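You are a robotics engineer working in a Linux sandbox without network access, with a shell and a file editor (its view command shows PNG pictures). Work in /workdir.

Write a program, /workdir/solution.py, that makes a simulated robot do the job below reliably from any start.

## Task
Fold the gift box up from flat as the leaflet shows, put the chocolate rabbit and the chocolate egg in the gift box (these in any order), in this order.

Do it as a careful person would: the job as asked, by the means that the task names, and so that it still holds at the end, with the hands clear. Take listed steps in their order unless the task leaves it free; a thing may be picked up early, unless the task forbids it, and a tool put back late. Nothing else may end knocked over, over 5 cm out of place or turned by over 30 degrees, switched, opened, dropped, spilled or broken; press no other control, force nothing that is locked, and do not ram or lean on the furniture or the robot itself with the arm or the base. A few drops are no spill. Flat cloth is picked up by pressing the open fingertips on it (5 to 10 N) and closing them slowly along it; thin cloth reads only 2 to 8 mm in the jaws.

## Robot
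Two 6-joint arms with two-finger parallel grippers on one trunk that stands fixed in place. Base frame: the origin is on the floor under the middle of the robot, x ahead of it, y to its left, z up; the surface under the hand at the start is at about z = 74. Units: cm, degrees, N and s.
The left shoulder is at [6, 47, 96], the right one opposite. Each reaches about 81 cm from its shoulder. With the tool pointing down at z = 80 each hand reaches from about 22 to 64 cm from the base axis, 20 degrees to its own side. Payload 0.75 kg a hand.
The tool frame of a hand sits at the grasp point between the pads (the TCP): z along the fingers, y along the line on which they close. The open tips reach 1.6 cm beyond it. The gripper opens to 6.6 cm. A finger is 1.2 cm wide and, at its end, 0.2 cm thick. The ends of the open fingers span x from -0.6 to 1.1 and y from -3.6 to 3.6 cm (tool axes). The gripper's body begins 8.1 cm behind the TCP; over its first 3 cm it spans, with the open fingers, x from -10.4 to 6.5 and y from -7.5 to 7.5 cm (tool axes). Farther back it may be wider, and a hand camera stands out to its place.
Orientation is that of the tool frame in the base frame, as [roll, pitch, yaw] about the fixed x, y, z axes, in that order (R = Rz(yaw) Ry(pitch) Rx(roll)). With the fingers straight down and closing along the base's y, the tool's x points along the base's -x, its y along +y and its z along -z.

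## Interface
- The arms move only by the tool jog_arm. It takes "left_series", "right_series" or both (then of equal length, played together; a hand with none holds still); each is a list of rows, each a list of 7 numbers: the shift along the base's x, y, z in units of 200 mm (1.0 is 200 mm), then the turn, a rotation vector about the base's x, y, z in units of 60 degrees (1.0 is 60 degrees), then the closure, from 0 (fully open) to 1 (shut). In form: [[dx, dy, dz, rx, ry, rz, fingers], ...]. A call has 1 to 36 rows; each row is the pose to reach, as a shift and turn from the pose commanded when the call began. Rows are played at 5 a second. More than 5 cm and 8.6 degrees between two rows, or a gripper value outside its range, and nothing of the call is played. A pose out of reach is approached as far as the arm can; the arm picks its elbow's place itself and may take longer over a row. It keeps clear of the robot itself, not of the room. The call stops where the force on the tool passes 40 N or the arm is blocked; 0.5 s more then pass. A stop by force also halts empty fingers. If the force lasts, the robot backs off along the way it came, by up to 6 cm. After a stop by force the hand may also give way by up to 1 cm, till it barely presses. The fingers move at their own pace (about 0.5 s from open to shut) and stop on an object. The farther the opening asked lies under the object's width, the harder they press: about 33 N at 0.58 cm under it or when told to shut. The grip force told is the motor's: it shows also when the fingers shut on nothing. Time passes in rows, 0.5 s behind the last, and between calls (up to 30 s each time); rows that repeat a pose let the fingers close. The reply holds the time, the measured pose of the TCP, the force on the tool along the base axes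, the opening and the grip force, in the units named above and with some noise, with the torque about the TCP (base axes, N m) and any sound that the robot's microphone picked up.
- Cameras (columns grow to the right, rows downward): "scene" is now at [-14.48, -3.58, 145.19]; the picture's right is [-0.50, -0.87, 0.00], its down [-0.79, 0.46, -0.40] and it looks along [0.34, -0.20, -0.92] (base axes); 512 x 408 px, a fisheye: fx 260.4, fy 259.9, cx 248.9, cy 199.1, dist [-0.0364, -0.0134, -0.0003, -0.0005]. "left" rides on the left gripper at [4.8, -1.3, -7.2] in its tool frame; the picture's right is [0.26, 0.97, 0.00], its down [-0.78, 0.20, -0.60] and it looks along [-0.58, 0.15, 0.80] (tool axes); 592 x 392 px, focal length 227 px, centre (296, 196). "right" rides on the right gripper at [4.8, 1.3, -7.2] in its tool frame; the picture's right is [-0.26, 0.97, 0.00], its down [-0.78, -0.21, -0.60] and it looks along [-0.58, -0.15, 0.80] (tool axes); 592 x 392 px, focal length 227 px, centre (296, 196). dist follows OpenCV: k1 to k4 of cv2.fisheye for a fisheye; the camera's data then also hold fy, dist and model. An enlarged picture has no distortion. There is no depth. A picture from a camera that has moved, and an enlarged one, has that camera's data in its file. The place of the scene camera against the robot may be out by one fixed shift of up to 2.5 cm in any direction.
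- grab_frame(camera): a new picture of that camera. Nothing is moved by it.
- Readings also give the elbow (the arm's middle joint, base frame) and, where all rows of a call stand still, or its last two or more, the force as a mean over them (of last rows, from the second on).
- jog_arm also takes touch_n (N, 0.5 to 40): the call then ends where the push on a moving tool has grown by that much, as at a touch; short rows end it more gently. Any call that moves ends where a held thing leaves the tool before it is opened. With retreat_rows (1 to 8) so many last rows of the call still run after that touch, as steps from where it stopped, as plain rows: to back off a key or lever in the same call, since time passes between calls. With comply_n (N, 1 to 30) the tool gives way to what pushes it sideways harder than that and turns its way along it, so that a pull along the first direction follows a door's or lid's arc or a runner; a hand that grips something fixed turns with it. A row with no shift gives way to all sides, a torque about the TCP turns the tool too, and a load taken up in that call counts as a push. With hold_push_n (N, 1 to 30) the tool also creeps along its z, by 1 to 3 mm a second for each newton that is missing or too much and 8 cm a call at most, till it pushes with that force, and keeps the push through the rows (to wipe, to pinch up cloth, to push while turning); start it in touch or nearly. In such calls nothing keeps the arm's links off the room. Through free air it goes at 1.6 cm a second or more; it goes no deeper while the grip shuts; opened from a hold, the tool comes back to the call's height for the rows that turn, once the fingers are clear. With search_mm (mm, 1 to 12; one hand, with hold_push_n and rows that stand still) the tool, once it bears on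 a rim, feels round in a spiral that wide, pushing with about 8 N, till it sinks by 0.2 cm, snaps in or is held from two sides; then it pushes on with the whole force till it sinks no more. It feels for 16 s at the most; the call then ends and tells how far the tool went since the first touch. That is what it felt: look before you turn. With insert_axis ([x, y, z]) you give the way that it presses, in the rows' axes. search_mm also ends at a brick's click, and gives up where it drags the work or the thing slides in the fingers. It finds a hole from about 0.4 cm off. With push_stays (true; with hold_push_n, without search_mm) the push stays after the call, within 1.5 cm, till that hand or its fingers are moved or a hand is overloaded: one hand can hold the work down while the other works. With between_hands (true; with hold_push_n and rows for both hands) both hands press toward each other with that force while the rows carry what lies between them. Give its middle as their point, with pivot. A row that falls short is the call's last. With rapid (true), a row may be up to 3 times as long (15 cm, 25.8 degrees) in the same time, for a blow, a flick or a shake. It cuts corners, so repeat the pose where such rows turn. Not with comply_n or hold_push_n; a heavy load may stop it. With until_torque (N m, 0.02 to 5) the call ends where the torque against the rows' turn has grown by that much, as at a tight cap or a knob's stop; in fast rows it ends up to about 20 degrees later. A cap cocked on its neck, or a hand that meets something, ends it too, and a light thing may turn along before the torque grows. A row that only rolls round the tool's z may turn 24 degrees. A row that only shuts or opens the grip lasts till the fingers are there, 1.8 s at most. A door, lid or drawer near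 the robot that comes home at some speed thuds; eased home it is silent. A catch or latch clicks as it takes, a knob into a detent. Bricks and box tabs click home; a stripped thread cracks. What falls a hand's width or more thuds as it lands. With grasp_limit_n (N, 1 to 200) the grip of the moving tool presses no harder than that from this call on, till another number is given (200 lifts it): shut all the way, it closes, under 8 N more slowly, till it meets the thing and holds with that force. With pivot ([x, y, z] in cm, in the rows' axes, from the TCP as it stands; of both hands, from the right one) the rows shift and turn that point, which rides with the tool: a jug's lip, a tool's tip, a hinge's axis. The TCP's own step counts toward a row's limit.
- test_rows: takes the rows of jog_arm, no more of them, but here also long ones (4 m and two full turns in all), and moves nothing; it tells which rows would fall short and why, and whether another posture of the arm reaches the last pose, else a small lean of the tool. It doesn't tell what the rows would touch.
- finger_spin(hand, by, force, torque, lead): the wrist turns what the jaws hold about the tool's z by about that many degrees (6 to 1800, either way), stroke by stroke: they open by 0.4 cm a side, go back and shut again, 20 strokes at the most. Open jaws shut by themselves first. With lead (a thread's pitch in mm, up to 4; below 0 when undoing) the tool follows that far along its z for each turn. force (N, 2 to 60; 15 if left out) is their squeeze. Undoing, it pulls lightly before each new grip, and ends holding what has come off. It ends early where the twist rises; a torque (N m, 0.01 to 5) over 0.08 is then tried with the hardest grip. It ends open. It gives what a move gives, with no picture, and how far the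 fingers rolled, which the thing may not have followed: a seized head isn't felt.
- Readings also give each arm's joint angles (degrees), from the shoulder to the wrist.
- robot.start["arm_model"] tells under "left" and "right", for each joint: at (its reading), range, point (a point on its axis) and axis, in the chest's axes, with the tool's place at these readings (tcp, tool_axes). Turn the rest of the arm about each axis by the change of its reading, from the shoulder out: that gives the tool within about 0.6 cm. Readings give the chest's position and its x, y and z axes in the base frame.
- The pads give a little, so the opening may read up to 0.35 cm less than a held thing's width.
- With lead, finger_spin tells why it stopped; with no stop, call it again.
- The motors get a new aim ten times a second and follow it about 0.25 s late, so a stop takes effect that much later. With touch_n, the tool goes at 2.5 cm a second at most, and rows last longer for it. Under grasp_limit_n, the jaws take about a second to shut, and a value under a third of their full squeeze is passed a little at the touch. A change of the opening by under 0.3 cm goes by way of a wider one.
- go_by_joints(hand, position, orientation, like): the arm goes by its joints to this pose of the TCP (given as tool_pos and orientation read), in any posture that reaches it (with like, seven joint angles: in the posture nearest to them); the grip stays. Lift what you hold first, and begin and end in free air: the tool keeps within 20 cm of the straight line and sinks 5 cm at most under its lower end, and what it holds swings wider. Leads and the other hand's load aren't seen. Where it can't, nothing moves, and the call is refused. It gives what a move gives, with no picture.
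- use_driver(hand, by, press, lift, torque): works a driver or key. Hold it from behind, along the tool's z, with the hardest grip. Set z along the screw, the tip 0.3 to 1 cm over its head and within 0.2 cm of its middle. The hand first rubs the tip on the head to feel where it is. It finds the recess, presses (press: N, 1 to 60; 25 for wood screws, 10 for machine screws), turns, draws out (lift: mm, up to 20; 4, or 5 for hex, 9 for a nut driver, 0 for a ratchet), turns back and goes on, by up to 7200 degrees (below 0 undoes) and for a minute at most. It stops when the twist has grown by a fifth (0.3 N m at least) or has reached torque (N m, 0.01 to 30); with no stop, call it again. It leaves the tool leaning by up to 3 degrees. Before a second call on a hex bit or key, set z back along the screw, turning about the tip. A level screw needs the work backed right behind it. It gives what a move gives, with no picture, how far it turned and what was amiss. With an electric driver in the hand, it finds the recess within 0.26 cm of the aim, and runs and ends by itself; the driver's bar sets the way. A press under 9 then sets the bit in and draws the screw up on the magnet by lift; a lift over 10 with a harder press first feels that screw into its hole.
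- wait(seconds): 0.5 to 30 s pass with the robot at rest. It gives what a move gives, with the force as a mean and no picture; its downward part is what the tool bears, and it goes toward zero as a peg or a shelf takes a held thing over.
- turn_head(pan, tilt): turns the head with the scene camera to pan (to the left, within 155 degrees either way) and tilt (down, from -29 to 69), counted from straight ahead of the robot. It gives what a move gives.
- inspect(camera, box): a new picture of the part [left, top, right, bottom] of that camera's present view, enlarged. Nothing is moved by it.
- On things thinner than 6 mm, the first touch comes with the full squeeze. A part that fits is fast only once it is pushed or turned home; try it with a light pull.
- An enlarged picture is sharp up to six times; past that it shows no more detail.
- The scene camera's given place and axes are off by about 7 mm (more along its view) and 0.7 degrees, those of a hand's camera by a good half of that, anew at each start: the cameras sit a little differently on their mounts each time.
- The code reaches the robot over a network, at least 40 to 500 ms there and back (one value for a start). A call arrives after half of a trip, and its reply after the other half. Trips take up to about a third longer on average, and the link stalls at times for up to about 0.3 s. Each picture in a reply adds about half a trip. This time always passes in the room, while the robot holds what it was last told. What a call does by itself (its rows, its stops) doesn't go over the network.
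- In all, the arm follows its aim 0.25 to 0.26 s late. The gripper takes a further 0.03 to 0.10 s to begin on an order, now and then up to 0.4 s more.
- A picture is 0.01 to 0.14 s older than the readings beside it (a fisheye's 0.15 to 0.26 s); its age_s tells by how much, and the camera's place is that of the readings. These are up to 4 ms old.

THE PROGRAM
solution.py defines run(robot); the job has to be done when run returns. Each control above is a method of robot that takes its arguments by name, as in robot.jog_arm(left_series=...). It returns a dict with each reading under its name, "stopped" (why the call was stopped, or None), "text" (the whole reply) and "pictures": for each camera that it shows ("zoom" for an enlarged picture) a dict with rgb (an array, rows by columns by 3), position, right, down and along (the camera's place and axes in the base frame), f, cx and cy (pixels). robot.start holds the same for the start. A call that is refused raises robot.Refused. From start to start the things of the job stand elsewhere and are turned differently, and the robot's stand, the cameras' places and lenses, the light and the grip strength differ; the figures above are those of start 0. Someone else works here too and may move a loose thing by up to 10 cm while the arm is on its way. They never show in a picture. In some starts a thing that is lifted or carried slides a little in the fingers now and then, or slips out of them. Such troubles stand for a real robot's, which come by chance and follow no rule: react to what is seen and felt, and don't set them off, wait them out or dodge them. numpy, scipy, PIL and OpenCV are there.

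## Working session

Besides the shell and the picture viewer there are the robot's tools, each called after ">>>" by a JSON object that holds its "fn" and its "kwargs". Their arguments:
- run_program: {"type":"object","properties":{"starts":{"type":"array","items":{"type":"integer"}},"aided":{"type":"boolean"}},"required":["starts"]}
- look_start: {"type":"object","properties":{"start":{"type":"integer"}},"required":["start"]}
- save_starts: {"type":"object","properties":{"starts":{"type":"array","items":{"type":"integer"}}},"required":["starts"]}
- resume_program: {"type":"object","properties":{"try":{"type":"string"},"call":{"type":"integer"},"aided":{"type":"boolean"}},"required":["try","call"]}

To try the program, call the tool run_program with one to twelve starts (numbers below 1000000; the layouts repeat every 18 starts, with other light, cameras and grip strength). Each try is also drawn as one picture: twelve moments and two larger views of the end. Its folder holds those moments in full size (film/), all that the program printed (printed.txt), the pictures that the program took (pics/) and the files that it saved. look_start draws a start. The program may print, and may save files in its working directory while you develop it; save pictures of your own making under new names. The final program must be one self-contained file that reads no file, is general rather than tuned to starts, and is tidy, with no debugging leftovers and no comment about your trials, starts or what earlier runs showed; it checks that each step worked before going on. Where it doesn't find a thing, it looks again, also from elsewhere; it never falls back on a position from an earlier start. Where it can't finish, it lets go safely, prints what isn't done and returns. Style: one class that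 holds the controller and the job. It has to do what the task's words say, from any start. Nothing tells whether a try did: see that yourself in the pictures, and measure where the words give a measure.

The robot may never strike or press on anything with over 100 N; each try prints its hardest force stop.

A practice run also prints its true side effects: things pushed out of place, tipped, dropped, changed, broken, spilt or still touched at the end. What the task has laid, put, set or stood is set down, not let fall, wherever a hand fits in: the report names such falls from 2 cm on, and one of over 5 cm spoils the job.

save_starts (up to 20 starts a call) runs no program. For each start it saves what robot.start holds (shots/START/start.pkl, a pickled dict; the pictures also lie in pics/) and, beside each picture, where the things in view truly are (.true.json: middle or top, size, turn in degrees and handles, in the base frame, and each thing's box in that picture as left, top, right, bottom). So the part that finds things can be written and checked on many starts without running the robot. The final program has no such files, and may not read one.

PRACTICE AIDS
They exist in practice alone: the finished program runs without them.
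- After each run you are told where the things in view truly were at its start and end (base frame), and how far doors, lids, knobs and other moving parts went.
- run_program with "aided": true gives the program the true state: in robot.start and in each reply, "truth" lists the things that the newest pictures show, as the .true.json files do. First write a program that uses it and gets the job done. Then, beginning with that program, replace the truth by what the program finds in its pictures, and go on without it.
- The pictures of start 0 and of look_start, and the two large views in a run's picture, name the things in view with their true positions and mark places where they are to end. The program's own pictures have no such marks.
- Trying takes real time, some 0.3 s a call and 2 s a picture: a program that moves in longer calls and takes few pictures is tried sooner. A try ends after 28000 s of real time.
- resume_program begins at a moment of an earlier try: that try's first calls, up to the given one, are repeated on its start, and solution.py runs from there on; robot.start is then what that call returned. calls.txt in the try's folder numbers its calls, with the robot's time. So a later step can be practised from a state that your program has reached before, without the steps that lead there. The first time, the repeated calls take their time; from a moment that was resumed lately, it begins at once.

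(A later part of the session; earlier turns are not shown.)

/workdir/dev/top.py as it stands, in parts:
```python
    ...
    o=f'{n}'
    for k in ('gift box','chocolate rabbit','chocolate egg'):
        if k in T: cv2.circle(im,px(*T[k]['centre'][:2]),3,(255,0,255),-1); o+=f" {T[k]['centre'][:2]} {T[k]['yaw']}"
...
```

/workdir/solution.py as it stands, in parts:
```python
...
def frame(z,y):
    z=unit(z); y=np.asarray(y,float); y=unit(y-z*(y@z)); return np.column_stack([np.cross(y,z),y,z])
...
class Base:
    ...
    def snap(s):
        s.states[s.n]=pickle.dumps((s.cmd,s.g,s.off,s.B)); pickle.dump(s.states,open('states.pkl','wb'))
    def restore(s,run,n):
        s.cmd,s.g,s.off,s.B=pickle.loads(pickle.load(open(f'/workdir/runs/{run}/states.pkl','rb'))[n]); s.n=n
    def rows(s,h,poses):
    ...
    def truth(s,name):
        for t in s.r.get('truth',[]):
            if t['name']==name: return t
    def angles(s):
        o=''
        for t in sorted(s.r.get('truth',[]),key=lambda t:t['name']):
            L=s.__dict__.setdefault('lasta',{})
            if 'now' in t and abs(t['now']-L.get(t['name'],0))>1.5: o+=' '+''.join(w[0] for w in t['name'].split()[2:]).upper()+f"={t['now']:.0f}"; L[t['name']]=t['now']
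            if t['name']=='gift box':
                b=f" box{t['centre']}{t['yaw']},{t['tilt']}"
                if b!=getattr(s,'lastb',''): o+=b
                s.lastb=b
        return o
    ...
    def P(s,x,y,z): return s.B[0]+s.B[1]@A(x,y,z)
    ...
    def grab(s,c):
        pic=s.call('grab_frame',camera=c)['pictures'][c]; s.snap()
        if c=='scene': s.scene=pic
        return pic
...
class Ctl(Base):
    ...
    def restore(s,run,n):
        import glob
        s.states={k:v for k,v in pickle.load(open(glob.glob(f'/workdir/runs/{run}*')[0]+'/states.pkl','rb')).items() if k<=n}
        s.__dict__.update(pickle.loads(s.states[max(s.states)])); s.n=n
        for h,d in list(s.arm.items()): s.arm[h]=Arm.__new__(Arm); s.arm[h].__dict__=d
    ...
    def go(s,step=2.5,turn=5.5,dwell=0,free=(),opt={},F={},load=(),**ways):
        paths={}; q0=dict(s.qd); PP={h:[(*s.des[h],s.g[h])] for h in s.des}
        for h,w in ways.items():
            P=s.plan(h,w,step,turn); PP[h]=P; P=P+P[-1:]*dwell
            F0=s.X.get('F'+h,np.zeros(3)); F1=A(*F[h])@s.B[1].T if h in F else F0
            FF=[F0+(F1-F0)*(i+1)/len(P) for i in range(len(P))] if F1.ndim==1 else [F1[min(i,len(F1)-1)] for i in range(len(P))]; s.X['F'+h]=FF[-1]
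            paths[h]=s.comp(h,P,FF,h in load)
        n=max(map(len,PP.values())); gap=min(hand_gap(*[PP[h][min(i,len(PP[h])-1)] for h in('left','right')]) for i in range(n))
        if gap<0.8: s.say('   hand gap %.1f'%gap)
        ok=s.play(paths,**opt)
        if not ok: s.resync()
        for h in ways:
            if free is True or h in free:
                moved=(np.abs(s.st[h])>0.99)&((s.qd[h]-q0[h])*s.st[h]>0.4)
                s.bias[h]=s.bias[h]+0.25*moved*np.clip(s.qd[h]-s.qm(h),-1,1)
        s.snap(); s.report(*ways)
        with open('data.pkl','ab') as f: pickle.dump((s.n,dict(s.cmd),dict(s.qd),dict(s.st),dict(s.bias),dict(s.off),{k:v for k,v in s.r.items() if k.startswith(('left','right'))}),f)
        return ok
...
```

View /workdir/m.png

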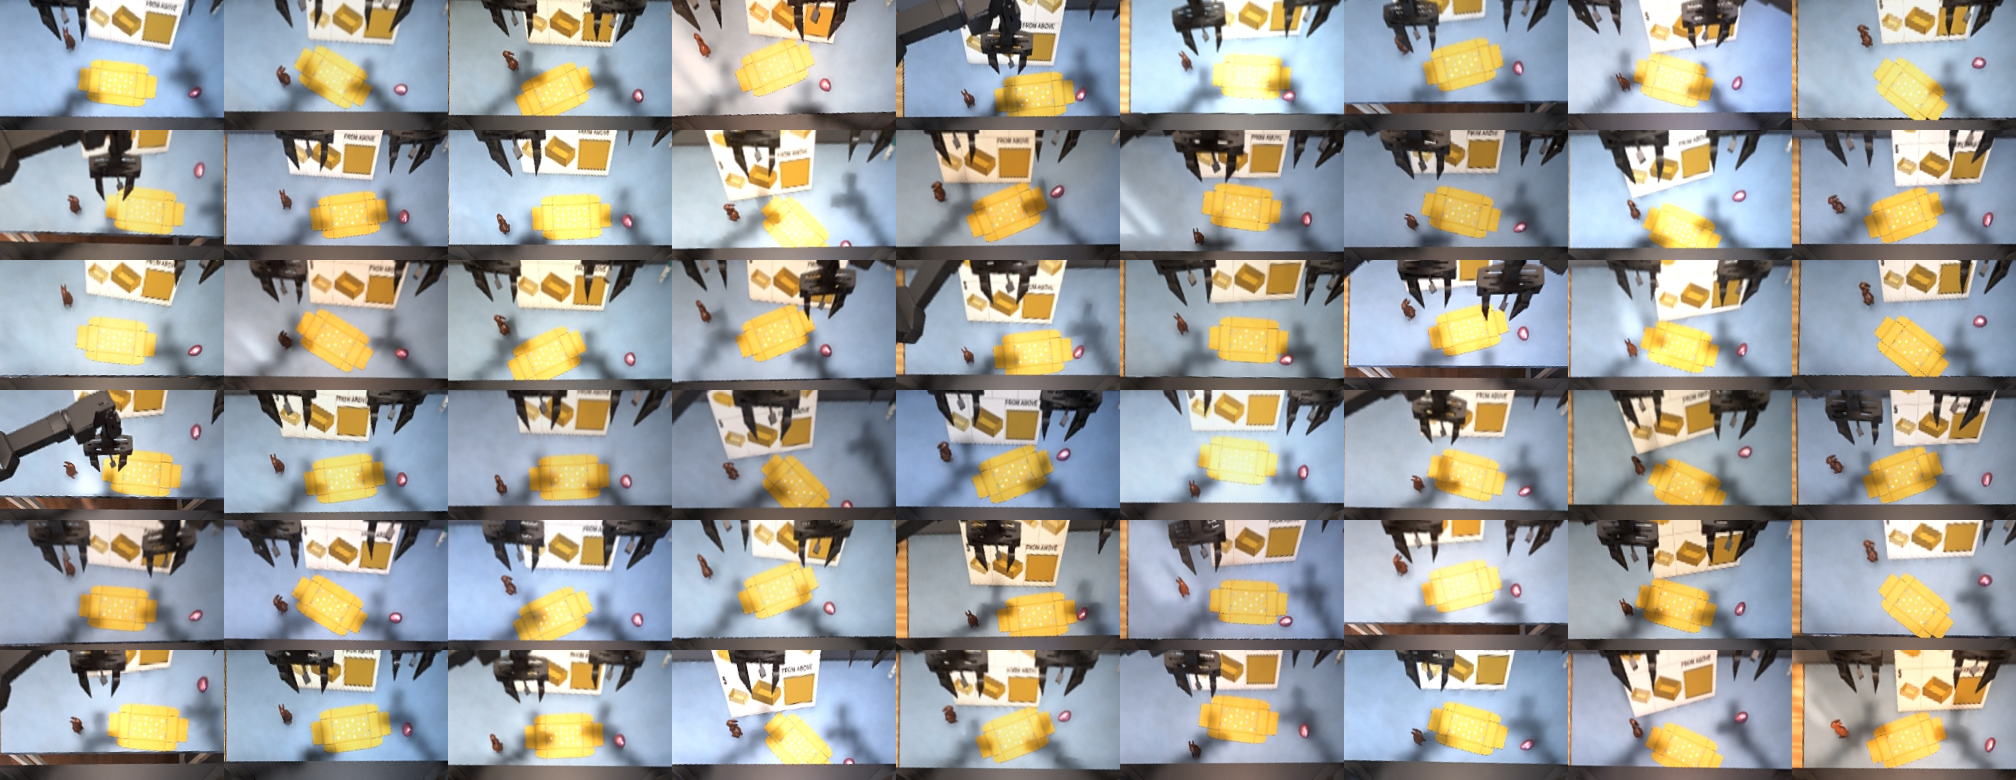

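```bash
cd /workdir/dev; python3 - <<'E'
from vis import *
D=pickle.load(open('../runs/065_start18/cal.pkl','rb'))
a=D[0][1]['rgb']; b=cv2.resize(D[3][1]['rgb'],(408,408))
cv2.imwrite('../m.png',np.hstack([a,b])[...,::-1])
E
```

```text
(no output)
```

View /workdir/m.png

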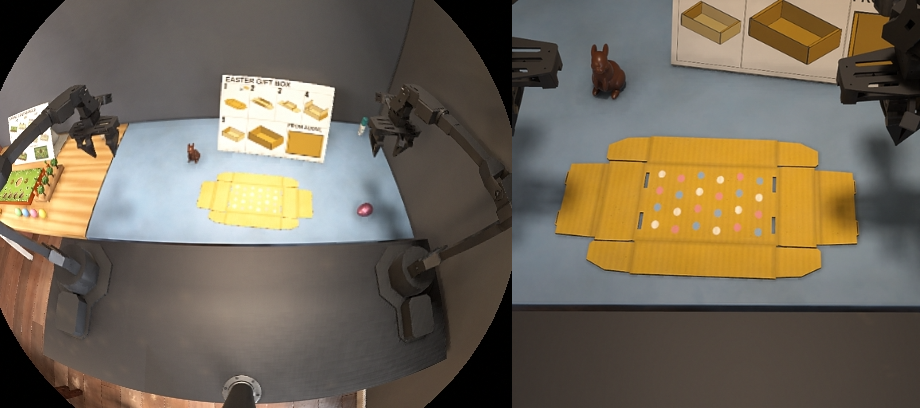

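```bash
cd /workdir/dev; cat > p1_head.py <<'E'
"""Folds a roll-end gift box from its flat blank and puts a chocolate egg and rabbit into it.

Lengths are in cm, angles in degrees, forces in N. A hand is named by its side k: +1 left, -1 right.
The box frame lies in the middle of the box's floor, z counted from the table. Each hand sees it
in its own coordinates: y points to the end that this hand folds and x to the long wall that it
folds (the left hand takes the back wall), so one description of a move serves both hands.
A hand's attitude is (lean toward x, lean toward y, spin); at spin 0 the jaws close along y.
"""
import re
from types import SimpleNamespace

import cv2
import numpy as np
from scipy import ndimage
from scipy.optimize import least_squares
from scipy.spatial.transform import Rotation

LEFT, RIGHT = 1, -1
SIDES = (LEFT, RIGHT)
NAMES = {LEFT: "left", RIGHT: "right"}
X, Y, Z = np.eye(3)
DOWN = np.diag([-1.0, 1.0, -1.0])
TABLE = 74.0
DECK = 17.3  # the hands must stay ahead of the robot's own deck
OPEN = 6.6

# The arms: driven joints, their friction band (deg), stiffness (N m / deg) and give under gravity.
JOINTS = [0, 1, 3, 4, 5, 6]
BAND = np.array([0.2, 1.2, 0.46, 0.15, 0.15, 0.15])
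STIFFNESS = np.array([3.0, 3.5, 5.2, 1.0, 1.3, 0.7])
SAG = np.array([0.0, 3.24, 0.72, 8.0, 3.7, 0.0])
AT_REST = np.array([0.0, 0.35, 0.0, 0.0, 0.0, 0.0])
TIP = (0.25, 0.0, 1.6)  # the point between the fingertips, in tool axes

# The blank.
CARD = 0.3
HALF_WIDTH, HALF_LENGTH, WALL = 6.15, 9.3, 4.85
TOP_HINGE, FLAP_EDGE = 14.15, 19.35
DOTS = np.array([[(1.5 - j) * 2.715 + 0.33 * (-1) ** i, (2.5 - i) * 2.67, CARD]
                 for i in range(6) for j in range(4)])
PINK_DOTS = np.array([(i + j) % 3 == 1 for i in range(6) for j in range(4)])

# The box is folded here, where both hands reach all of it.
WORK_X, WORK_Y = 36.5, 4.0
UPRIGHT, RESTING, HOLDING = (0, 0, 0), (0, 22, 0), (0, 22, 90)


def sin(angle):
    return np.sin(np.radians(angle))


def cos(angle):
    return np.cos(np.radians(angle))


def turn(vector):
    """The rotation matrix of a rotation vector in degrees."""
    return Rotation.from_rotvec(np.radians(vector)).as_matrix()


def turn_of(matrix):
    return np.degrees(Rotation.from_matrix(matrix).as_rotvec())


def oriented(tilt, spin):
    """A tool that points down, spun about the vertical and then tilted."""
    return turn(tilt) @ turn(Z * spin) @ DOWN


def tilt_and_spin(axes):
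    hinge = np.cross(-Z, axes[:, 2])
    size = np.linalg.norm(hinge)
    tilt = hinge / max(size, 1e-9) * np.degrees(np.arctan2(size, -axes[2, 2]))
    return tilt, turn_of(turn(-tilt) @ axes @ DOWN)[2]


# ---------------------------------------------------------------- the arms

def forward(arm, q):
    """The TCP, the tool's axes and the Jacobian (per degree) at the joint angles q."""
    axes, shift, hinges, points = np.eye(3), np.zeros(3), [], []
    for axis, point, angle in zip(arm.axis, arm.point, q - arm.at):
        hinges.append(axes @ axis)
        points.append(axes @ point + shift)
        step = turn(axis * angle)
        shift = axes @ (point - step @ point) + shift
        axes = axes @ step
    tcp = axes @ arm.tcp + shift
    hinges = np.array(hinges)
    sweep = np.radians(np.cross(hinges, tcp - np.array(points)))
    return tcp, axes @ arm.axes, np.vstack([sweep.T, hinges.T])


def inverse(arm, tcp, axes, q):
    """The joint angles near q for a pose, and whether the arm can take it."""
    q = np.array(q, float)
    for _ in range(40):
        now, now_axes, jacobian = forward(arm, q)
        miss = np.r_[tcp - now, turn_of(axes @ now_axes.T)]
        if np.abs(miss).max() < 1e-3:
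            return q, bool(np.all((q > arm.range[:, 0] + 1) & (q < arm.range[:, 1] - 1)))
        step = np.linalg.solve(jacobian.T @ jacobian + 1e-5 * np.eye(6), jacobian.T @ miss)
        q += step * min(1, 20 / np.abs(step).max())
    return q, False


def sag(arm, q):
    """How far each joint gives under the arm's weight."""
    _, axes, jacobian = forward(arm, q)
    lever = np.cross(jacobian[3:].T, 0.014 * axes[:, 0] - 0.155 * axes[:, 2])[:, 2]
    return (0.573 * jacobian[2] + lever) * SAG


def hand_shape(opening):
    """Points on the rail, motor, camera, wrist and fingers of a hand, in tool axes."""
    parts = [(-2.6, 2.6, -7.6, 7.6, -11.5, -7.0), (-10.6, -2.6, -2.3, 2.3, -13.0, -8.0),
             (2.6, 6.5, -2.6, 2.6, -8.8, -5.8), (-2.8, 2.8, -3.0, 3.0, -22.0, -11.0)]
    half = opening / 2
    for back, front, wide, thick in ((-7.0, -3.0, 1.7, 2.8), (-3.0, -0.7, 1.3, 1.9), (-0.7, 1.6, 0.9, 0.8)):
        parts += [(-wide, wide, half, half + thick, back, front), (-wide, wide, -half - thick, -half, back, front)]
    grids = [np.meshgrid(*[np.linspace(low, high, int((high - low) / 2.5) + 2)
                           for low, high in np.reshape(part, (3, 2))]) for part in parts]
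    return np.vstack([np.stack(grid, -1).reshape(-1, 3) for grid in grids])


# ---------------------------------------------------------------- the cameras

def camera_axes(picture):
    return np.array([picture["right"], picture["down"], picture["along"]])


def project(picture, points):
    """The pixels at which a picture shows points of the base frame."""
    x, y, z = np.moveaxis((np.asarray(points, float) - picture["position"]) @ camera_axes(picture).T, -1, 0)
    if picture.get("model") == "fisheye":
        radius = np.hypot(x, y) + 1e-9
        angle = np.arctan2(radius, z)
        scale = angle * np.polyval([*picture["dist"][::-1], 1], angle ** 2) / radius
    else:
        scale = 1 / np.maximum(z, 0.1)
    return np.stack([picture["cx"] + picture["f"] * scale * x,
                     picture["cy"] + picture.get("fy", picture["f"]) * scale * y], -1) - 0.5


def on_level(picture, pixels, height):
    """Where the rays through pixels of an undistorted picture meet a level above the table."""
    flat = (np.asarray(pixels, float) + 0.5 - [picture["cx"], picture["cy"]]) / picture["f"]
    rays = np.concatenate([flat, np.ones_like(flat[..., :1])], -1) @ camera_axes(picture)
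    length = (TABLE + height - picture["position"][2]) / np.minimum(rays[..., 2], -1e-3)
    return picture["position"] + rays * length[..., None]


def sample(picture, layer, points):
    """The values of a layer of a picture at points of the base frame; NaN outside of it."""
    u, v = np.moveaxis(project(picture, points), -1, 0)
    return ndimage.map_coordinates(layer.astype(np.float32), [v, u], order=1, cval=np.nan)


def colours(picture, blur=0.8):
    return cv2.GaussianBlur(picture["rgb"].astype(np.float32), (0, 0), blur).transpose(2, 0, 1) + 1


def card_mask(picture):
    red, green, blue = colours(picture)
    return (blue < 0.66 * green) & (red > 0.9 * green) & (red < 1.75 * green) & (green > 22)


def dot_blobs(picture):
    """The pixels of the round holes in the card's colour, and which of them are pink."""
    labels, _ = ndimage.label(~card_mask(picture))
    rim = np.r_[labels[0], labels[-1], labels[:, 0], labels[:, -1]]
    pixels, pink = [], []
    for label, (rows, columns) in ndimage.value_indices(labels, ignore_value=0).items():
        if not 12 < len(rows) < 3000 or label in rim:
            continue
        blob = np.c_[columns, rows]
        small, large = np.sqrt(np.linalg.eigvalsh(np.cov(on_level(picture, blob, CARD)[:, :2].T)).clip(0))
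        if small > 0.16 and large < min(0.46, 1.8 * small):
            red, green, _ = np.median(picture["rgb"][rows, columns], 0)
            pixels.append(blob.mean(0))
            pink.append(red > 1.38 * green)
    return np.reshape(pixels, (-1, 2)), np.array(pink, bool)


def find_dots(picture):
    """The pixels of the dots on the box's floor and their places in the box frame, or None."""
    pixels, pink = dot_blobs(picture)
    if len(pixels) < 7:
        return None
    seen = on_level(picture, pixels, CARD) @ [1, 1j, 0]
    best, placed = 0, None
    for yaw in np.radians(np.arange(-90, 90, 3)):
        pattern = DOTS @ [1, 1j, 0] * np.exp(1j * yaw)
        middles = (seen[:, None] - pattern)[pink[:, None] == PINK_DOTS]
        apart = np.abs(middles[:, None] - middles)
        votes = np.clip(1 - (apart / 0.8) ** 2, 0, 1).sum(1)
        if votes.max() > best:
            best, placed = votes.max(), pattern + middles[apart[votes.argmax()] < 0.55].mean()
    misses = np.abs(seen[:, None] - placed)
    good = misses.min(1) < 0.8
    if best < 5.5 or good.sum() < max(7, 0.6 * len(seen)):
        return None
    return pixels[good], DOTS[misses.argmin(1)[good]]


def floor_pose(picture, pixels, dots):
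    """The middle and yaw of the box's floor, and how much too large the picture shows it."""
    seen, pattern = on_level(picture, pixels, CARD) @ [1, 1j, 0], dots @ [1, 1j, 0]
    weights = np.ones(len(seen))
    for _ in range(4):
        factor, middle = np.linalg.lstsq(np.c_[pattern, np.ones(len(seen))] * weights[:, None],
                                         seen * weights, rcond=None)[0]
        weights = 1 / np.maximum(np.abs(factor * pattern + middle - seen), 0.05)
    return np.array([middle.real, middle.imag, TABLE]), np.degrees(np.angle(factor)), abs(factor)


def moved_camera(picture, shift, rotation=(0, 0, 0)):
    right, down, along = camera_axes(picture) @ turn(rotation).T
    return dict(picture, position=picture["position"] + shift, right=right, down=down, along=along)


def find_leaflet(picture):
    """The middle and yaw of the leaflet's foot: a long straight step from blue mat to white board."""
    red, green, blue = colours(picture)
    blueness, card = np.log(blue / red), card_mask(picture)
    depth, width = np.arange(36, 76, 0.25), np.arange(-50, 50, 0.5)
    best, found = 0, None
    for yaw in np.arange(-30, 31, 1.0):
        grid = np.stack(np.broadcast_arrays(depth[:, None], width, TABLE), -1) @ turn(Z * yaw).T
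        tone, light, yellow = (sample(picture, layer, grid) for layer in (blueness, green, card))
        near, far = slice(0, -5), slice(5, None)
        step = np.clip(np.nan_to_num(tone[near] - tone[far]) - 0.1, 0, 0.2) / 0.2
        step *= (light[far] > 0.8 * light[near]) & (yellow[near] < 0.5) & (yellow[far] < 0.5)
        score = ndimage.uniform_filter(step, (4, 84), mode="constant")
        if score.max() > best:
            row, column = np.unravel_index(score.argmax(), score.shape)
            best, found = score.max(), (grid[row + 2, column], yaw)
    return found if best > 0.35 else None
E
cat > p3_motion.py <<'E'


class GiftBoxRobot:
    """The controller of the two arms and the job."""

    def __init__(self, robot):
        self.robot = robot
        self.reading = robot.start
        self.hands = {k: self.new_hand(NAMES[k]) for k in SIDES}
        self.scene = None  # the scene camera's data with the head turned to the work
        self.scene_shift = np.zeros(3)
        self.picture = None  # the newest close picture of the box
        self.middle, self.yaw = np.array([WORK_X, 0.0, TABLE]), 0.0
        self.leaflet = None
        self.clicks = 0
        self.done = []
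        self.resync()

    # ------------------------------------------------------------ moving the arms

    def new_hand(self, name):
        model, chest = self.reading["arm_model"][name], np.array(self.reading["chest position"])
        axis = np.array(model["axis"])[JOINTS]
        u, _, v = np.linalg.svd(np.array(model["tool_axes"]).T)
        arm = SimpleNamespace(at=np.array(model["at"])[JOINTS], range=np.array(model["range"])[JOINTS],
                              point=np.array(model["point"])[JOINTS] + chest, tcp=model["tcp"] + chest,
                              axis=axis / np.linalg.norm(axis, axis=1, keepdims=True), axes=u @ v)
        return SimpleNamespace(name=name, arm=arm, point=TIP, opening=OPEN, bias=np.zeros(6),
                               twist=np.eye(3), mount=np.zeros(3), mount_turn=np.zeros(3))

    def call(self, control, **arguments):
        reply = getattr(self.robot, control)(**arguments)
        self.reading = {**self.reading, **reply}
        self.clicks += sum(line.count("click") for line in reply["text"].splitlines() if line.startswith("heard"))
        return reply

    def read_pose(self, k):
        name = NAMES[k]
        axes = Rotation.from_euler("xyz", self.reading[name + "_orientation"], degrees=True).as_matrix()
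        return np.array(self.reading[name + "_tool_pos"]), axes

    def read_joints(self, k):
        guess = np.array(self.reading[NAMES[k] + "_joint angles"])[JOINTS]
        return inverse(self.hands[k].arm, *self.read_pose(k), guess)[0]

    def width(self, k):
        return self.reading[NAMES[k] + "_grip_width"]

    def tip(self, k):
        """Where the hand's working point has got to."""
        tcp, axes = self.read_pose(k)
        return tcp + axes @ self.hands[k].twist @ self.hands[k].point

    def aim(self, k):
        """Where the hand's working point is meant to be."""
        hand = self.hands[k]
        return hand.tcp + hand.axes @ hand.point

    def rest_command(self, k):
        """The command that the robot holds after it has stopped a call."""
        arm, q = self.hands[k].arm, self.read_joints(k)
        return forward(arm, q + sag(arm, q) + BAND * AT_REST)[:2]

    def resync(self):
        """Go on from where the hands are."""
        for k, hand in self.hands.items():
            hand.tcp, axes = self.read_pose(k)
            hand.axes, hand.q, hand.sent = axes @ hand.twist, self.read_joints(k), self.rest_command(k)
            hand.drag, hand.push = AT_REST.copy(), np.zeros(3)

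    def plan(self, k, way, step, degrees):
        """Fine steps (TCP, axes, opening) through waypoints (point, axes, opening); None keeps a value."""
        hand = self.hands[k]
        point, (tilt, spin), opening = self.aim(k), tilt_and_spin(hand.axes), hand.opening
        steps = []
        for waypoint in way:
            target, axes, width = (*waypoint, None, None)[:3]
            target = point if target is None else np.asarray(target, float)
            new_tilt, new_spin = (tilt, spin) if axes is None else tilt_and_spin(axes)
            opening = opening if width is None else width
            angle = np.hypot(np.linalg.norm(new_tilt - tilt), new_spin - spin)
            count = max(1, int(np.ceil(max(np.linalg.norm(target - point) / step, angle / degrees) - 1e-6)))
            for part in np.arange(1, count + 1) / count:
                axes = oriented(tilt + (new_tilt - tilt) * part, spin + (new_spin - spin) * part)
                steps.append((point + (target - point) * part - axes @ hand.point, axes, opening))
            point, tilt, spin = target, new_tilt, new_spin
        return steps

    def commands(self, k, steps, pushes, loading):
        """What to ask of the soft joints so that the hand follows the steps and exerts the pushes.

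        Each joint is led by its sag, by its friction band in the way it moves (or, when loading,
        in the way it pushes) and by the torque that the push needs.
        """
        hand, rows = self.hands[k], []
        for (tcp, axes, opening), push in zip(steps, pushes):
            q, reached = inverse(hand.arm, tcp, axes @ hand.twist.T, hand.q)
            if not reached:
                self.resync()
                raise RuntimeError(f"the {hand.name} hand does not reach that far")
            jacobian = forward(hand.arm, q)[2]
            lever = 0.573 * jacobian[:3] + np.cross(jacobian[3:].T, axes @ hand.point / 100).T
            strain = lever.T @ push / STIFFNESS
            hand.drag = np.clip(strain / 0.2 if loading else hand.drag + (q - hand.q) / 0.08, -1, 1)
            hand.q, hand.tcp, hand.axes, hand.push = q, tcp, axes, push
            lead = sag(hand.arm, q) + BAND * hand.drag + hand.bias + strain
            rows.append((*forward(hand.arm, q + lead)[:2], opening))
        return rows

    def within_limits(self, series):
        """The same series with rows put in wherever a step is longer than the robot takes."""
        last = {k: self.hands[k].sent for k in series}
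        result = {k: [] for k in series}
        for rows in zip(*series.values()):
            moves = {k: (row[0] - last[k][0], turn_of(row[1] @ last[k][1].T)) for k, row in zip(series, rows)}
            count = max(int(max(np.linalg.norm(shift) / 4.8, np.linalg.norm(angle) / 8.3)) + 1
                        for shift, angle in moves.values())
            for (k, (shift, angle)), row in zip(moves.items(), rows):
                result[k] += [(last[k][0] + shift * part, turn(angle * part) @ last[k][1], row[2])
                              for part in np.arange(1, count + 1) / count]
                last[k] = row
        return result

    def play(self, series, **options):
        """Send series of commands to the robot; raises RuntimeError if it stops short of their end."""
        slips = 0
        while any(series.values()):
            series = self.within_limits(series)
            rows = {NAMES[k] + "_series": [
                [*map(float, (tcp - self.hands[k].sent[0]) / 20),
                 *map(float, turn_of(axes @ self.hands[k].sent[1].T) / 60), float(1 - opening / OPEN)]
                for tcp, axes, opening in series[k][:36]] for k in series}
            reply = self.call("jog_arm", **rows, **options)
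            stop, played = reply["stopped"], 36
            if stop and "held thing" in stop and slips < 4:
                # Card that shifts in the jaws ends the call like this: take the rows up again.
                slips, row = slips + 1, re.search(r"row (\d+)", stop)
                played, count = max(0, int(row.group(1)) - 2) if row else 0, len(next(iter(series.values())))
                for k, hand in self.hands.items():
                    series.setdefault(k, [(*hand.sent, hand.opening)] * count)
                    hand.sent = self.rest_command(k)
            else:
                for k in series:
                    *self.hands[k].sent, self.hands[k].opening = series[k][:played][-1]
                if stop or "short" in reply["text"]:
                    self.resync()
                    raise RuntimeError(stop or "a hand fell short of its pose")
            series = {k: commands[played:] for k, commands in series.items()}

    def drive(self, ways, pushes=None, step=2.5, degrees=5.5, dwell=0, loading=False, free=False, **options):
        """Move hands along ways in the base frame while their pushes change to the given ones.

        A push is one force, reached at the end, or a force for each step.
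        Moves through free air also correct the joints' remaining offsets.
        """
        series, before = {}, {k: self.hands[k].q for k in ways}
        for k, way in ways.items():
            steps = self.plan(k, way, step, degrees)
            steps += steps[-1:] * (2 if free else dwell)
            old = self.hands[k].push
            new = np.asarray((pushes or {}).get(k, old), float)
            if new.ndim == 1:
                new = np.linspace(old, new, len(steps) + 1)[1:]
            series[k] = self.commands(k, steps, [*new, *[new[-1]] * len(steps)], loading)
        count = max(map(len, series.values()))
        self.play({k: rows + rows[-1:] * (count - len(rows)) for k, rows in series.items()}, **options)
        for k in ways if free else ():
            hand = self.hands[k]
            moved = (np.abs(hand.drag) > 0.99) & ((hand.q - before[k]) * hand.drag > 0.4)
            hand.bias = hand.bias + 0.25 * moved * np.clip(hand.q - self.read_joints(k), -1, 1)

    def set_jaws(self, k, opening, rows=3, **options):
        self.drive({k: [(None, None, opening)] * rows}, **options)

    # ------------------------------------------------------------ moving about the box

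    def own_axes(self, k):
        return turn(Z * self.yaw) * [k, k, 1]

    def spot(self, k, *place):
        return self.middle + self.own_axes(k) @ place

    def own(self, k, point):
        return (point - self.middle) @ self.own_axes(k)

    def facing(self, k, lean_x, lean_y, spin):
        return turn(Z * self.yaw) @ turn(Y * k * lean_x) @ turn(-X * k * lean_y) @ turn(Z * k * spin) @ DOWN

    def way(self, k, *points):
        """Waypoints from points (x, y, z[, attitude[, opening]]) in the hand's own coordinates."""
        points = [(*point, None, None) for point in points]
        return [(self.spot(k, *p[:3]), p[3] and self.facing(k, *p[3]), p[4]) for p in points]

    def work(self, k, *points, push=None, brace=None, **options):
        """Move one hand in its own coordinates; brace is a new push for the other hand, in that one's."""
        ways, pushes = {k: self.way(k, *points)}, {}
        if push is not None:
            pushes[k] = np.array(push) @ self.own_axes(k).T
        if brace is not None:
            ways[-k], pushes[-k] = [(None,)] * min(3, len(points)), self.own_axes(-k) @ brace
        self.drive(ways, pushes, **options)

    def line_up(self, k, attitude, opening=OPEN):
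        """Turn the working hand to an attitude and the other one to hold the box, both well above it."""
        for hand in self.hands.values():
            hand.point = TIP
        self.drive({k: self.way(k, (0, 15, 11, attitude, opening)), -k: self.way(-k, (0, 11, 11, HOLDING, 0))},
                   degrees=7)

    def hold(self, k, x, y, force=17, lean=0):
        """Pin the card to the table with the shut fingers."""
        self.work(k, (x, y, 8, (lean, *HOLDING[1:])), (x, y, 1.5), free=True)
        self.work(k, (x, y, CARD), step=0.5)
        self.drive({k: [(None,)] * 5}, {k: -force * Z}, loading=True)
        self.hands[k].drag = np.zeros(6)
        self.drive({k: [(None,)]})

    def feel_table(self, k, x, y):
        """Set the working fingertip on the table; gives the height that it reads there."""
        self.work(k, (x, y, 0), step=0.5)
        self.drive({k: [(None,)] * 3}, {k: -4 * Z}, loading=True)
        hand, height = self.hands[k], self.tip(k)[2] - TABLE
        hand.tcp = hand.tcp + height * Z
        hand.q = inverse(hand.arm, hand.tcp, hand.axes @ hand.twist.T, hand.q)[0]
        return height

    def rise(self, height):
        """Take the pushes off and lift the hands straight up."""
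        ways = {k: [(None,)] * 2 for k in SIDES}
        if any(hand.push.any() for hand in self.hands.values()):
            self.drive(ways, {k: np.zeros(3) for k in SIDES})
        ways = {k: [(self.aim(k) + Z * (TABLE + height - self.aim(k)[2]),)] for k in SIDES
                if self.aim(k)[2] < TABLE + height - 0.5}
        if ways:
            self.drive(ways)

    def stand_by(self):
        """Let go of the box and rest the hands beside it, where they hide nothing of it."""
        self.rise(9)
        ways = {}
        for k, hand in self.hands.items():
            hand.point = TIP
            x, y, z = self.own(k, self.aim(k))
            ways[k] = self.way(k, (x / 2, max(y, 13), max(z, 12))) + [
                (np.array([WORK_X, WORK_Y + 21 * k, TABLE + 14]), oriented(-X * k * RESTING[1], 0))]
        self.drive(ways, step=3.5, degrees=7)

    def stand_aside(self):
        """Hold the hands high and wide apart, so that the scene camera sees the whole mat."""
        for hand in self.hands.values():
            hand.point = TIP
        self.rise(14)
        self.drive({k: [(np.array([33, 39 * k, TABLE + 27]), DOWN)] for k in SIDES}, step=3.5, degrees=7)

    def leaflet_gap(self, points):
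        """How far points stay from the leaflet: a board 42 cm wide that leans back from its foot."""
        if self.leaflet is None:
            return np.inf
        foot, yaw = self.leaflet
        x, y, z = ((np.asarray(points) - foot) @ turn(Z * yaw)).T
        return np.max([z * sin(19) - x * cos(19), np.abs(y) - 21.5, z - 27, x - 20], 0).min()

    def clearance(self, k, point, axes, opening):
        """The room that a hand with its tips at a point has from deck and leaflet; -inf out of its reach."""
        hand, tcp = self.hands[k], point - axes @ TIP
        toward = tcp - hand.arm.point[0]
        heading = np.degrees(np.arctan2(toward[1], toward[0]))
        q, reached = inverse(hand.arm, tcp, axes, [-heading, 25, 70, 0, 80, tilt_and_spin(axes)[1] - heading])
        if not reached or q[2] < 22 or np.abs(q[3:]).max() > 165:
            return -np.inf
        points = tcp + hand_shape(opening) @ axes.T
        return min(points[:, 0].min() - DECK, self.leaflet_gap(points))

    # ------------------------------------------------------------ looking

    def zoom(self, middle, reach):
        """An enlarged scene picture of the table within a reach (along x, along y) of a point."""
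        corners = [[middle[0] + a * reach[0], middle[1] + b * reach[1], TABLE + z]
                   for a in (-1, 0, 1) for b in (-1, 0, 1) for z in (0, 6)]
        pixels = project(moved_camera(self.scene, self.scene_shift), corners).clip(0, self.scene["rgb"].shape[1::-1])
        box = [int(value) for value in (*pixels.min(0), *pixels.max(0))]
        return moved_camera(self.call("inspect", camera="scene", box=box)["pictures"]["zoom"], self.scene_shift)

    def hand_picture(self, k):
        """A picture of the hand's camera, with the camera's place set right."""
        hand = self.hands[k]
        picture = self.call("grab_frame", camera=hand.name)["pictures"][hand.name]
        tcp, axes = self.read_pose(k)
        rotation, tip = axes @ hand.mount_turn, tcp + axes @ TIP
        arm = picture["position"] - tip
        return moved_camera(picture, turn(rotation) @ arm - arm + axes @ hand.mount, rotation)

    def spot_box(self, near):
        """Look for the box's floor near a place; gives the scale at which it shows, or None."""
        for _ in range(2):
            picture = self.zoom(near, (13, 22))
            dots = find_dots(picture)
            if dots is None:
                return None
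            self.middle, self.yaw, scale = floor_pose(picture, *dots)
            self.picture = picture
            if np.linalg.norm(self.middle[:2] - near[:2]) < 3:
                break
            near = self.middle
        return scale

    def locate_box(self):
        """Measure where the box lies; if it is not where it was, search the mat with the hands aside."""
        scale = self.spot_box(self.middle)
        if scale is None:
            self.stand_aside()
            for near in (self.middle, *[np.array([x, y]) for x in (34, 50) for y in (0, -22, 22)]):
                scale = scale or self.spot_box(near)
        if scale is None:
            raise RuntimeError("the box is nowhere to be seen")
        return scale

    def survey(self):
        """Find the box and the leaflet."""
        self.rise(29)
        self.stand_aside()
        self.call("turn_head", pan=0, tilt=55)
        self.scene = self.call("grab_frame", camera="scene")["pictures"]["scene"]
        self.scene_shift[2] = (self.scene["position"][2] - TABLE) * (1 / self.locate_box() - 1)
        self.locate_box()
        for reach in ((17, 40), (22, 48)):
            self.leaflet = self.leaflet or find_leaflet(self.zoom((56, 0), reach))

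    def view_errors(self, k):
        """For views of the dots at three spins: tool axes, and how the tips' place and the axes are off."""
        errors = []
        for spin in (90, 0, -90):
            views = [(self.middle + [x, k * y, 10], oriented(-X * k * lean, k * spin))
                     for y, lean in ((2, 22), (6, 22), (9, 30), (13, 32), (17, 32)) for x in (0, -3, 3, -7, 7)]
            view = next((view for view in views if self.clearance(k, *view, OPEN) > 1), None)
            if view is None:
                continue
            self.drive({k: [(view[0] + 3 * Z, view[1], OPEN), view]}, step=3.5, degrees=7, free=True)
            picture = self.hand_picture(k)
            found = find_dots(picture)
            if found is None:
                continue
            pixels, dots = found[0], self.middle + found[1] @ turn(Z * self.yaw).T
            fit = least_squares(lambda x: (project(moved_camera(picture, x[:3], x[3:]), dots) - pixels).ravel(),
                                np.zeros(6), loss="soft_l1", f_scale=0.5)
            arm = self.tip(k) - picture["position"]
            shift = fit.x[:3] + turn(fit.x[3:]) @ arm - arm
            if np.std(fit.fun) < 1.5 and np.linalg.norm(shift) < 5:
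                errors.append((self.read_pose(k)[1], shift, fit.x[3:]))
        return errors

    def calibrate(self):
        """Tie the cameras to the arms by the dots.

        What stays the same as a hand spins is the scene camera's error; what spins with it is
        that of the hand's camera and wrist.
        """
        offsets = []
        for k, hand in self.hands.items():
            for _ in range(3):
                errors = self.view_errors(k)
                self.stand_aside()
                seen = self.middle
                self.locate_box()
                if len(errors) >= 2 and np.linalg.norm(self.middle - seen) < 0.3:
                    break
            else:
                raise RuntimeError(f"the {hand.name} hand's camera does not see the box")
            equations = np.vstack([np.c_[np.eye(3)[:, :2], axes] for axes, _, _ in errors])
            solution = np.linalg.lstsq(equations, np.hstack([shift for _, shift, _ in errors]), rcond=None)[0]
            offsets.append(np.r_[solution[:2], 0])
            hand.mount = solution[2:]
            hand.mount_turn = np.mean([rotation @ axes for axes, _, rotation in errors], 0)
            hand.twist = turn(Z * hand.mount_turn[2])
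        offset = np.mean(offsets, 0)
        self.scene_shift, self.middle = self.scene_shift - offset, self.middle - offset
        if self.leaflet:
            self.leaflet = self.leaflet[0] - offset, self.leaflet[1]
E
cat > wrap.py <<'E'


import pickle, glob, traceback, time
np.set_printoptions(precision=1, suppress=True, linewidth=200)
def hand_gap(a,b):
    if np.linalg.norm(a[0]-b[0])>40: return 20.
    def boxes(o):
        w=o/2; B=[(-2.6,2.6,-7.6,7.6,-11.5,-7.0),(-10.6,-2.6,-2.3,2.3,-13,-8),(2.6,6.5,-2.6,2.6,-8.8,-5.8),(-2.8,2.8,-3,3,-22,-11)]
        for z0,z1,a,t in((-7,-3,1.7,2.8),(-3,-0.7,1.3,1.9),(-0.7,1.6,0.9,1.0)): B+=[(-a,a,w,w+t,z0,z1),(-a,a,-w-t,-w,z0,z1)]
        return np.array(B).reshape(-1,3,2)
    best=99
    for u,v in((a,b),(b,a)):
        Q=((hand_shape(u[2])@u[1].T+u[0]-v[0])@v[1])[:,None,:]; B=boxes(v[2])
        d=np.maximum(B[:,:,0]-Q,Q-B[:,:,1]); best=min(best,(np.linalg.norm(np.maximum(d,0),axis=2)+np.minimum(d.max(2),0)).min())
    return best
class Dev(GiftBoxRobot):
    def __init__(s,robot,resume=None):
        d=dict(log=open('log.txt','w'),n=0,states={},shots=[],last={},tag='',truth={})
        if resume:
            run,n=resume; st=pickle.load(open(glob.glob(f'/workdir/runs/{run}*')[0]+'/states.pkl','rb'))
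            s.__dict__.update(pickle.loads(st[max(k for k in st if k<=n)])); s.__dict__.update(d); s.robot=robot; s.n=n; s.reading={**s.reading,**robot.start}
            s.states={k:v for k,v in st.items() if k<=n}
            if s.scene is not None: s.scene['rgb']=np.zeros((408,512,3),np.uint8)
        else: s.__dict__.update(d); GiftBoxRobot.__init__(s,robot)
    def say(s,*a): print(*a,file=s.log); s.log.flush()
    def snap(s):
        d={k:v for k,v in s.__dict__.items() if k not in('log','states','shots','robot','picture')}
        d['reading']={k:v for k,v in s.reading.items() if k not in('pictures','truth')}; d['picture']=None
        if s.scene is not None: d['scene']={k:v for k,v in s.scene.items() if k!='rgb'}
        s.states[s.n]=pickle.dumps(d)
    def save(s):
        pickle.dump(s.states,open('states.pkl','wb')); pickle.dump(s.shots,open('shots.pkl','wb'))
    def call(s,c,**a):
        s.n+=1; r=GiftBoxRobot.call(s,c,**a)
        for t in r.get('truth',[]): s.truth[t['name']]=t
        if r['stopped']: s.say('   STOP',r['stopped'][:150])
        for l in r['text'].split('\n'):
            if 'short' in l or l.startswith('heard'): s.say('   ',l[:170])
        return r
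    def keep(s,p,kind):
        q=dict(p); q['rgb']=cv2.imencode('.png',p['rgb'])[1]
        s.shots.append(dict(n=s.n,tag=s.tag,kind=kind,pic=q,truth=dict(s.truth),middle=s.middle,yaw=s.yaw,poses={k:s.read_pose(k) for k in SIDES})); s.snap(); return p
    def zoom(s,m,r): return s.keep(GiftBoxRobot.zoom(s,m,r),'zoom')
    def hand_picture(s,k): return s.keep(GiftBoxRobot.hand_picture(s,k),NAMES[k])
    def changes(s):
        o=''
        for n,t in sorted(s.truth.items()):
            if 'now' in t and n.startswith('gift'):
                if abs(t['now']-s.last.get(n,0))>1.5: o+=' '+''.join(w[0] for w in n.split()[2:]).upper()+f"={t['now']:.0f}"; s.last[n]=t['now']
            elif n in('gift box','chocolate rabbit','chocolate egg'):
                v=np.r_[t['centre'],t['yaw']/8,t['tilt']/8]
                if np.abs(v-s.last.get(n,0)).max()>0.25: o+=f" {n.split()[1]}={t['centre']}{t['yaw']:.0f},{t['tilt']}"; s.last[n]=v
        return o
    def play(s,series,**o):
        if len(series)==2 or True:
            n=len(next(iter(series.values()))); P={k:series.get(k,[(*s.hands[k].sent,s.hands[k].opening)]*n) for k in SIDES}
            g=min(hand_gap(P[1][i],P[-1][i]) for i in range(0,n,2))
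            if g<0.3: s.say('   gap %.1f'%g)
        GiftBoxRobot.play(s,series,**o)
    def drive(s,ways,*a,**o):
        try: GiftBoxRobot.drive(s,ways,*a,**o)
        finally:
            t=f'#{s.n}'
            for k in ways: t+=f" {NAMES[k][0]}{s.own(k,s.tip(k))} e{(s.tip(k)-s.aim(k))@s.own_axes(k)} F{np.linalg.norm(s.reading[NAMES[k]+'_wrist_force']):.0f} w{s.width(k):.1f}"
            s.say(t+s.changes()); s.snap()
    def locate_box(s):
        r=GiftBoxRobot.locate_box(s); t=s.truth.get('gift box'); s.snap()
        s.say(f'#{s.n} look',s.middle[:2],'%.1f scale %.3f'%(s.yaw,r),*(('err',s.middle[:2]-t['centre'][:2],'%.1f'%((s.yaw-t['yaw'])%180-90)) if t else ()),s.changes()); return r
def traced(name):
    f=getattr(GiftBoxRobot,name)
    def g(s,*a,**k):
        s.say(f'== {name}{a} #{s.n}'); s.tag=f'{name}{a}'; s.snap()
        try: return f(s,*a,**k)
        except RuntimeError as e: s.say('ERR',name,e); raise
        finally: s.save()
    setattr(Dev,name,g)
for name in 'survey calibrate drag crease raise_wall fold_ears right_walls curl_flap lift_end roll_end latch seat pick put park'.split():
    if hasattr(GiftBoxRobot,name): traced(name)
E
cat > e9.py <<'E'
def run(robot):
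    s=Dev(robot)
    try:
        s.survey(); s.say('leaflet',s.leaflet); s.zoom((45,28),(26,24)); s.zoom((45,-28),(26,24)); s.calibrate(); s.locate_box()
        for k,h in s.hands.items(): s.say(h.mount*10,h.mount_turn)
        for k,n in ((1,'chocolate rabbit'),(-1,'chocolate egg')):
            c=np.array(s.truth[n]['centre']); c[2]=TABLE; s.tag=n; s.zoom(c,(6,6))
            for sp,ln,d,z in [(sp,0,0,12) for sp in (0,)]+[(sp,40,9,8) for sp in (-150,-110,-70,-30,10,50,90,130)]+[(sp,-15,-2,11) for sp in (90,0,-90)]:
                u=turn(Z*sp)@X; p=c-u*d+z*Z; R=oriented(np.cross(Z,-u)*ln*0.6,sp)
                if s.clearance(k,p,R,OPEN)<0.5: s.say('skip',sp); continue
                s.drive({k:[(p+3*Z,R),(p,)]},free=True,step=3.5,degrees=7); s.hand_picture(k)
            s.stand_aside()
    finally: s.save()
E
cat p1_head.py p3_motion.py wrap.py e9.py > ../solution.py; cd ..; python3 - <<'E'
import pickle,numpy as np
src=open('solution.py').read(); ns={}; exec(src,ns)
class R: start=pickle.load(open('shots/1/start.pkl','rb'))
import os; os.chdir('/tmp'); s=ns['Dev'](R)
for k in(1,-1):
  for sp in(-90,0,90):
    h=s.hands[k]; ax=ns['oriented'](-ns['X']*k*22,sp); p=np.array([37,4,84.])
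    print(k,sp,ns['inverse'](h.arm,p,ax,h.q),s.clearance(k,p,ax,6.6))
E
```

```text
1 -90 (array([ 48.9,  33.1,  87.6,  20.6,  44.3, -54.1]), True) 12.099999999999998
1 0 (array([48.9, 33.1, 87.6, 20.7, 44.3, 35.8]), True) 13.45
1 90 (array([ 48.9,  33.1,  87.7,  20.7,  44.2, 125.8]), True) 12.099999999999998
-1 -90 (array([ 54.5,  44.7,  65.9,  16. ,  52.2, 136.5]), True) -inf
-1 0 (array([54.5, 44.8, 65.9, 16. , 52.3, 46.5]), True) 13.45
-1 90 (array([ 54.5,  44.8,  65.9,  15.9,  52.3, -43.4]), True) 12.099999999999998
```

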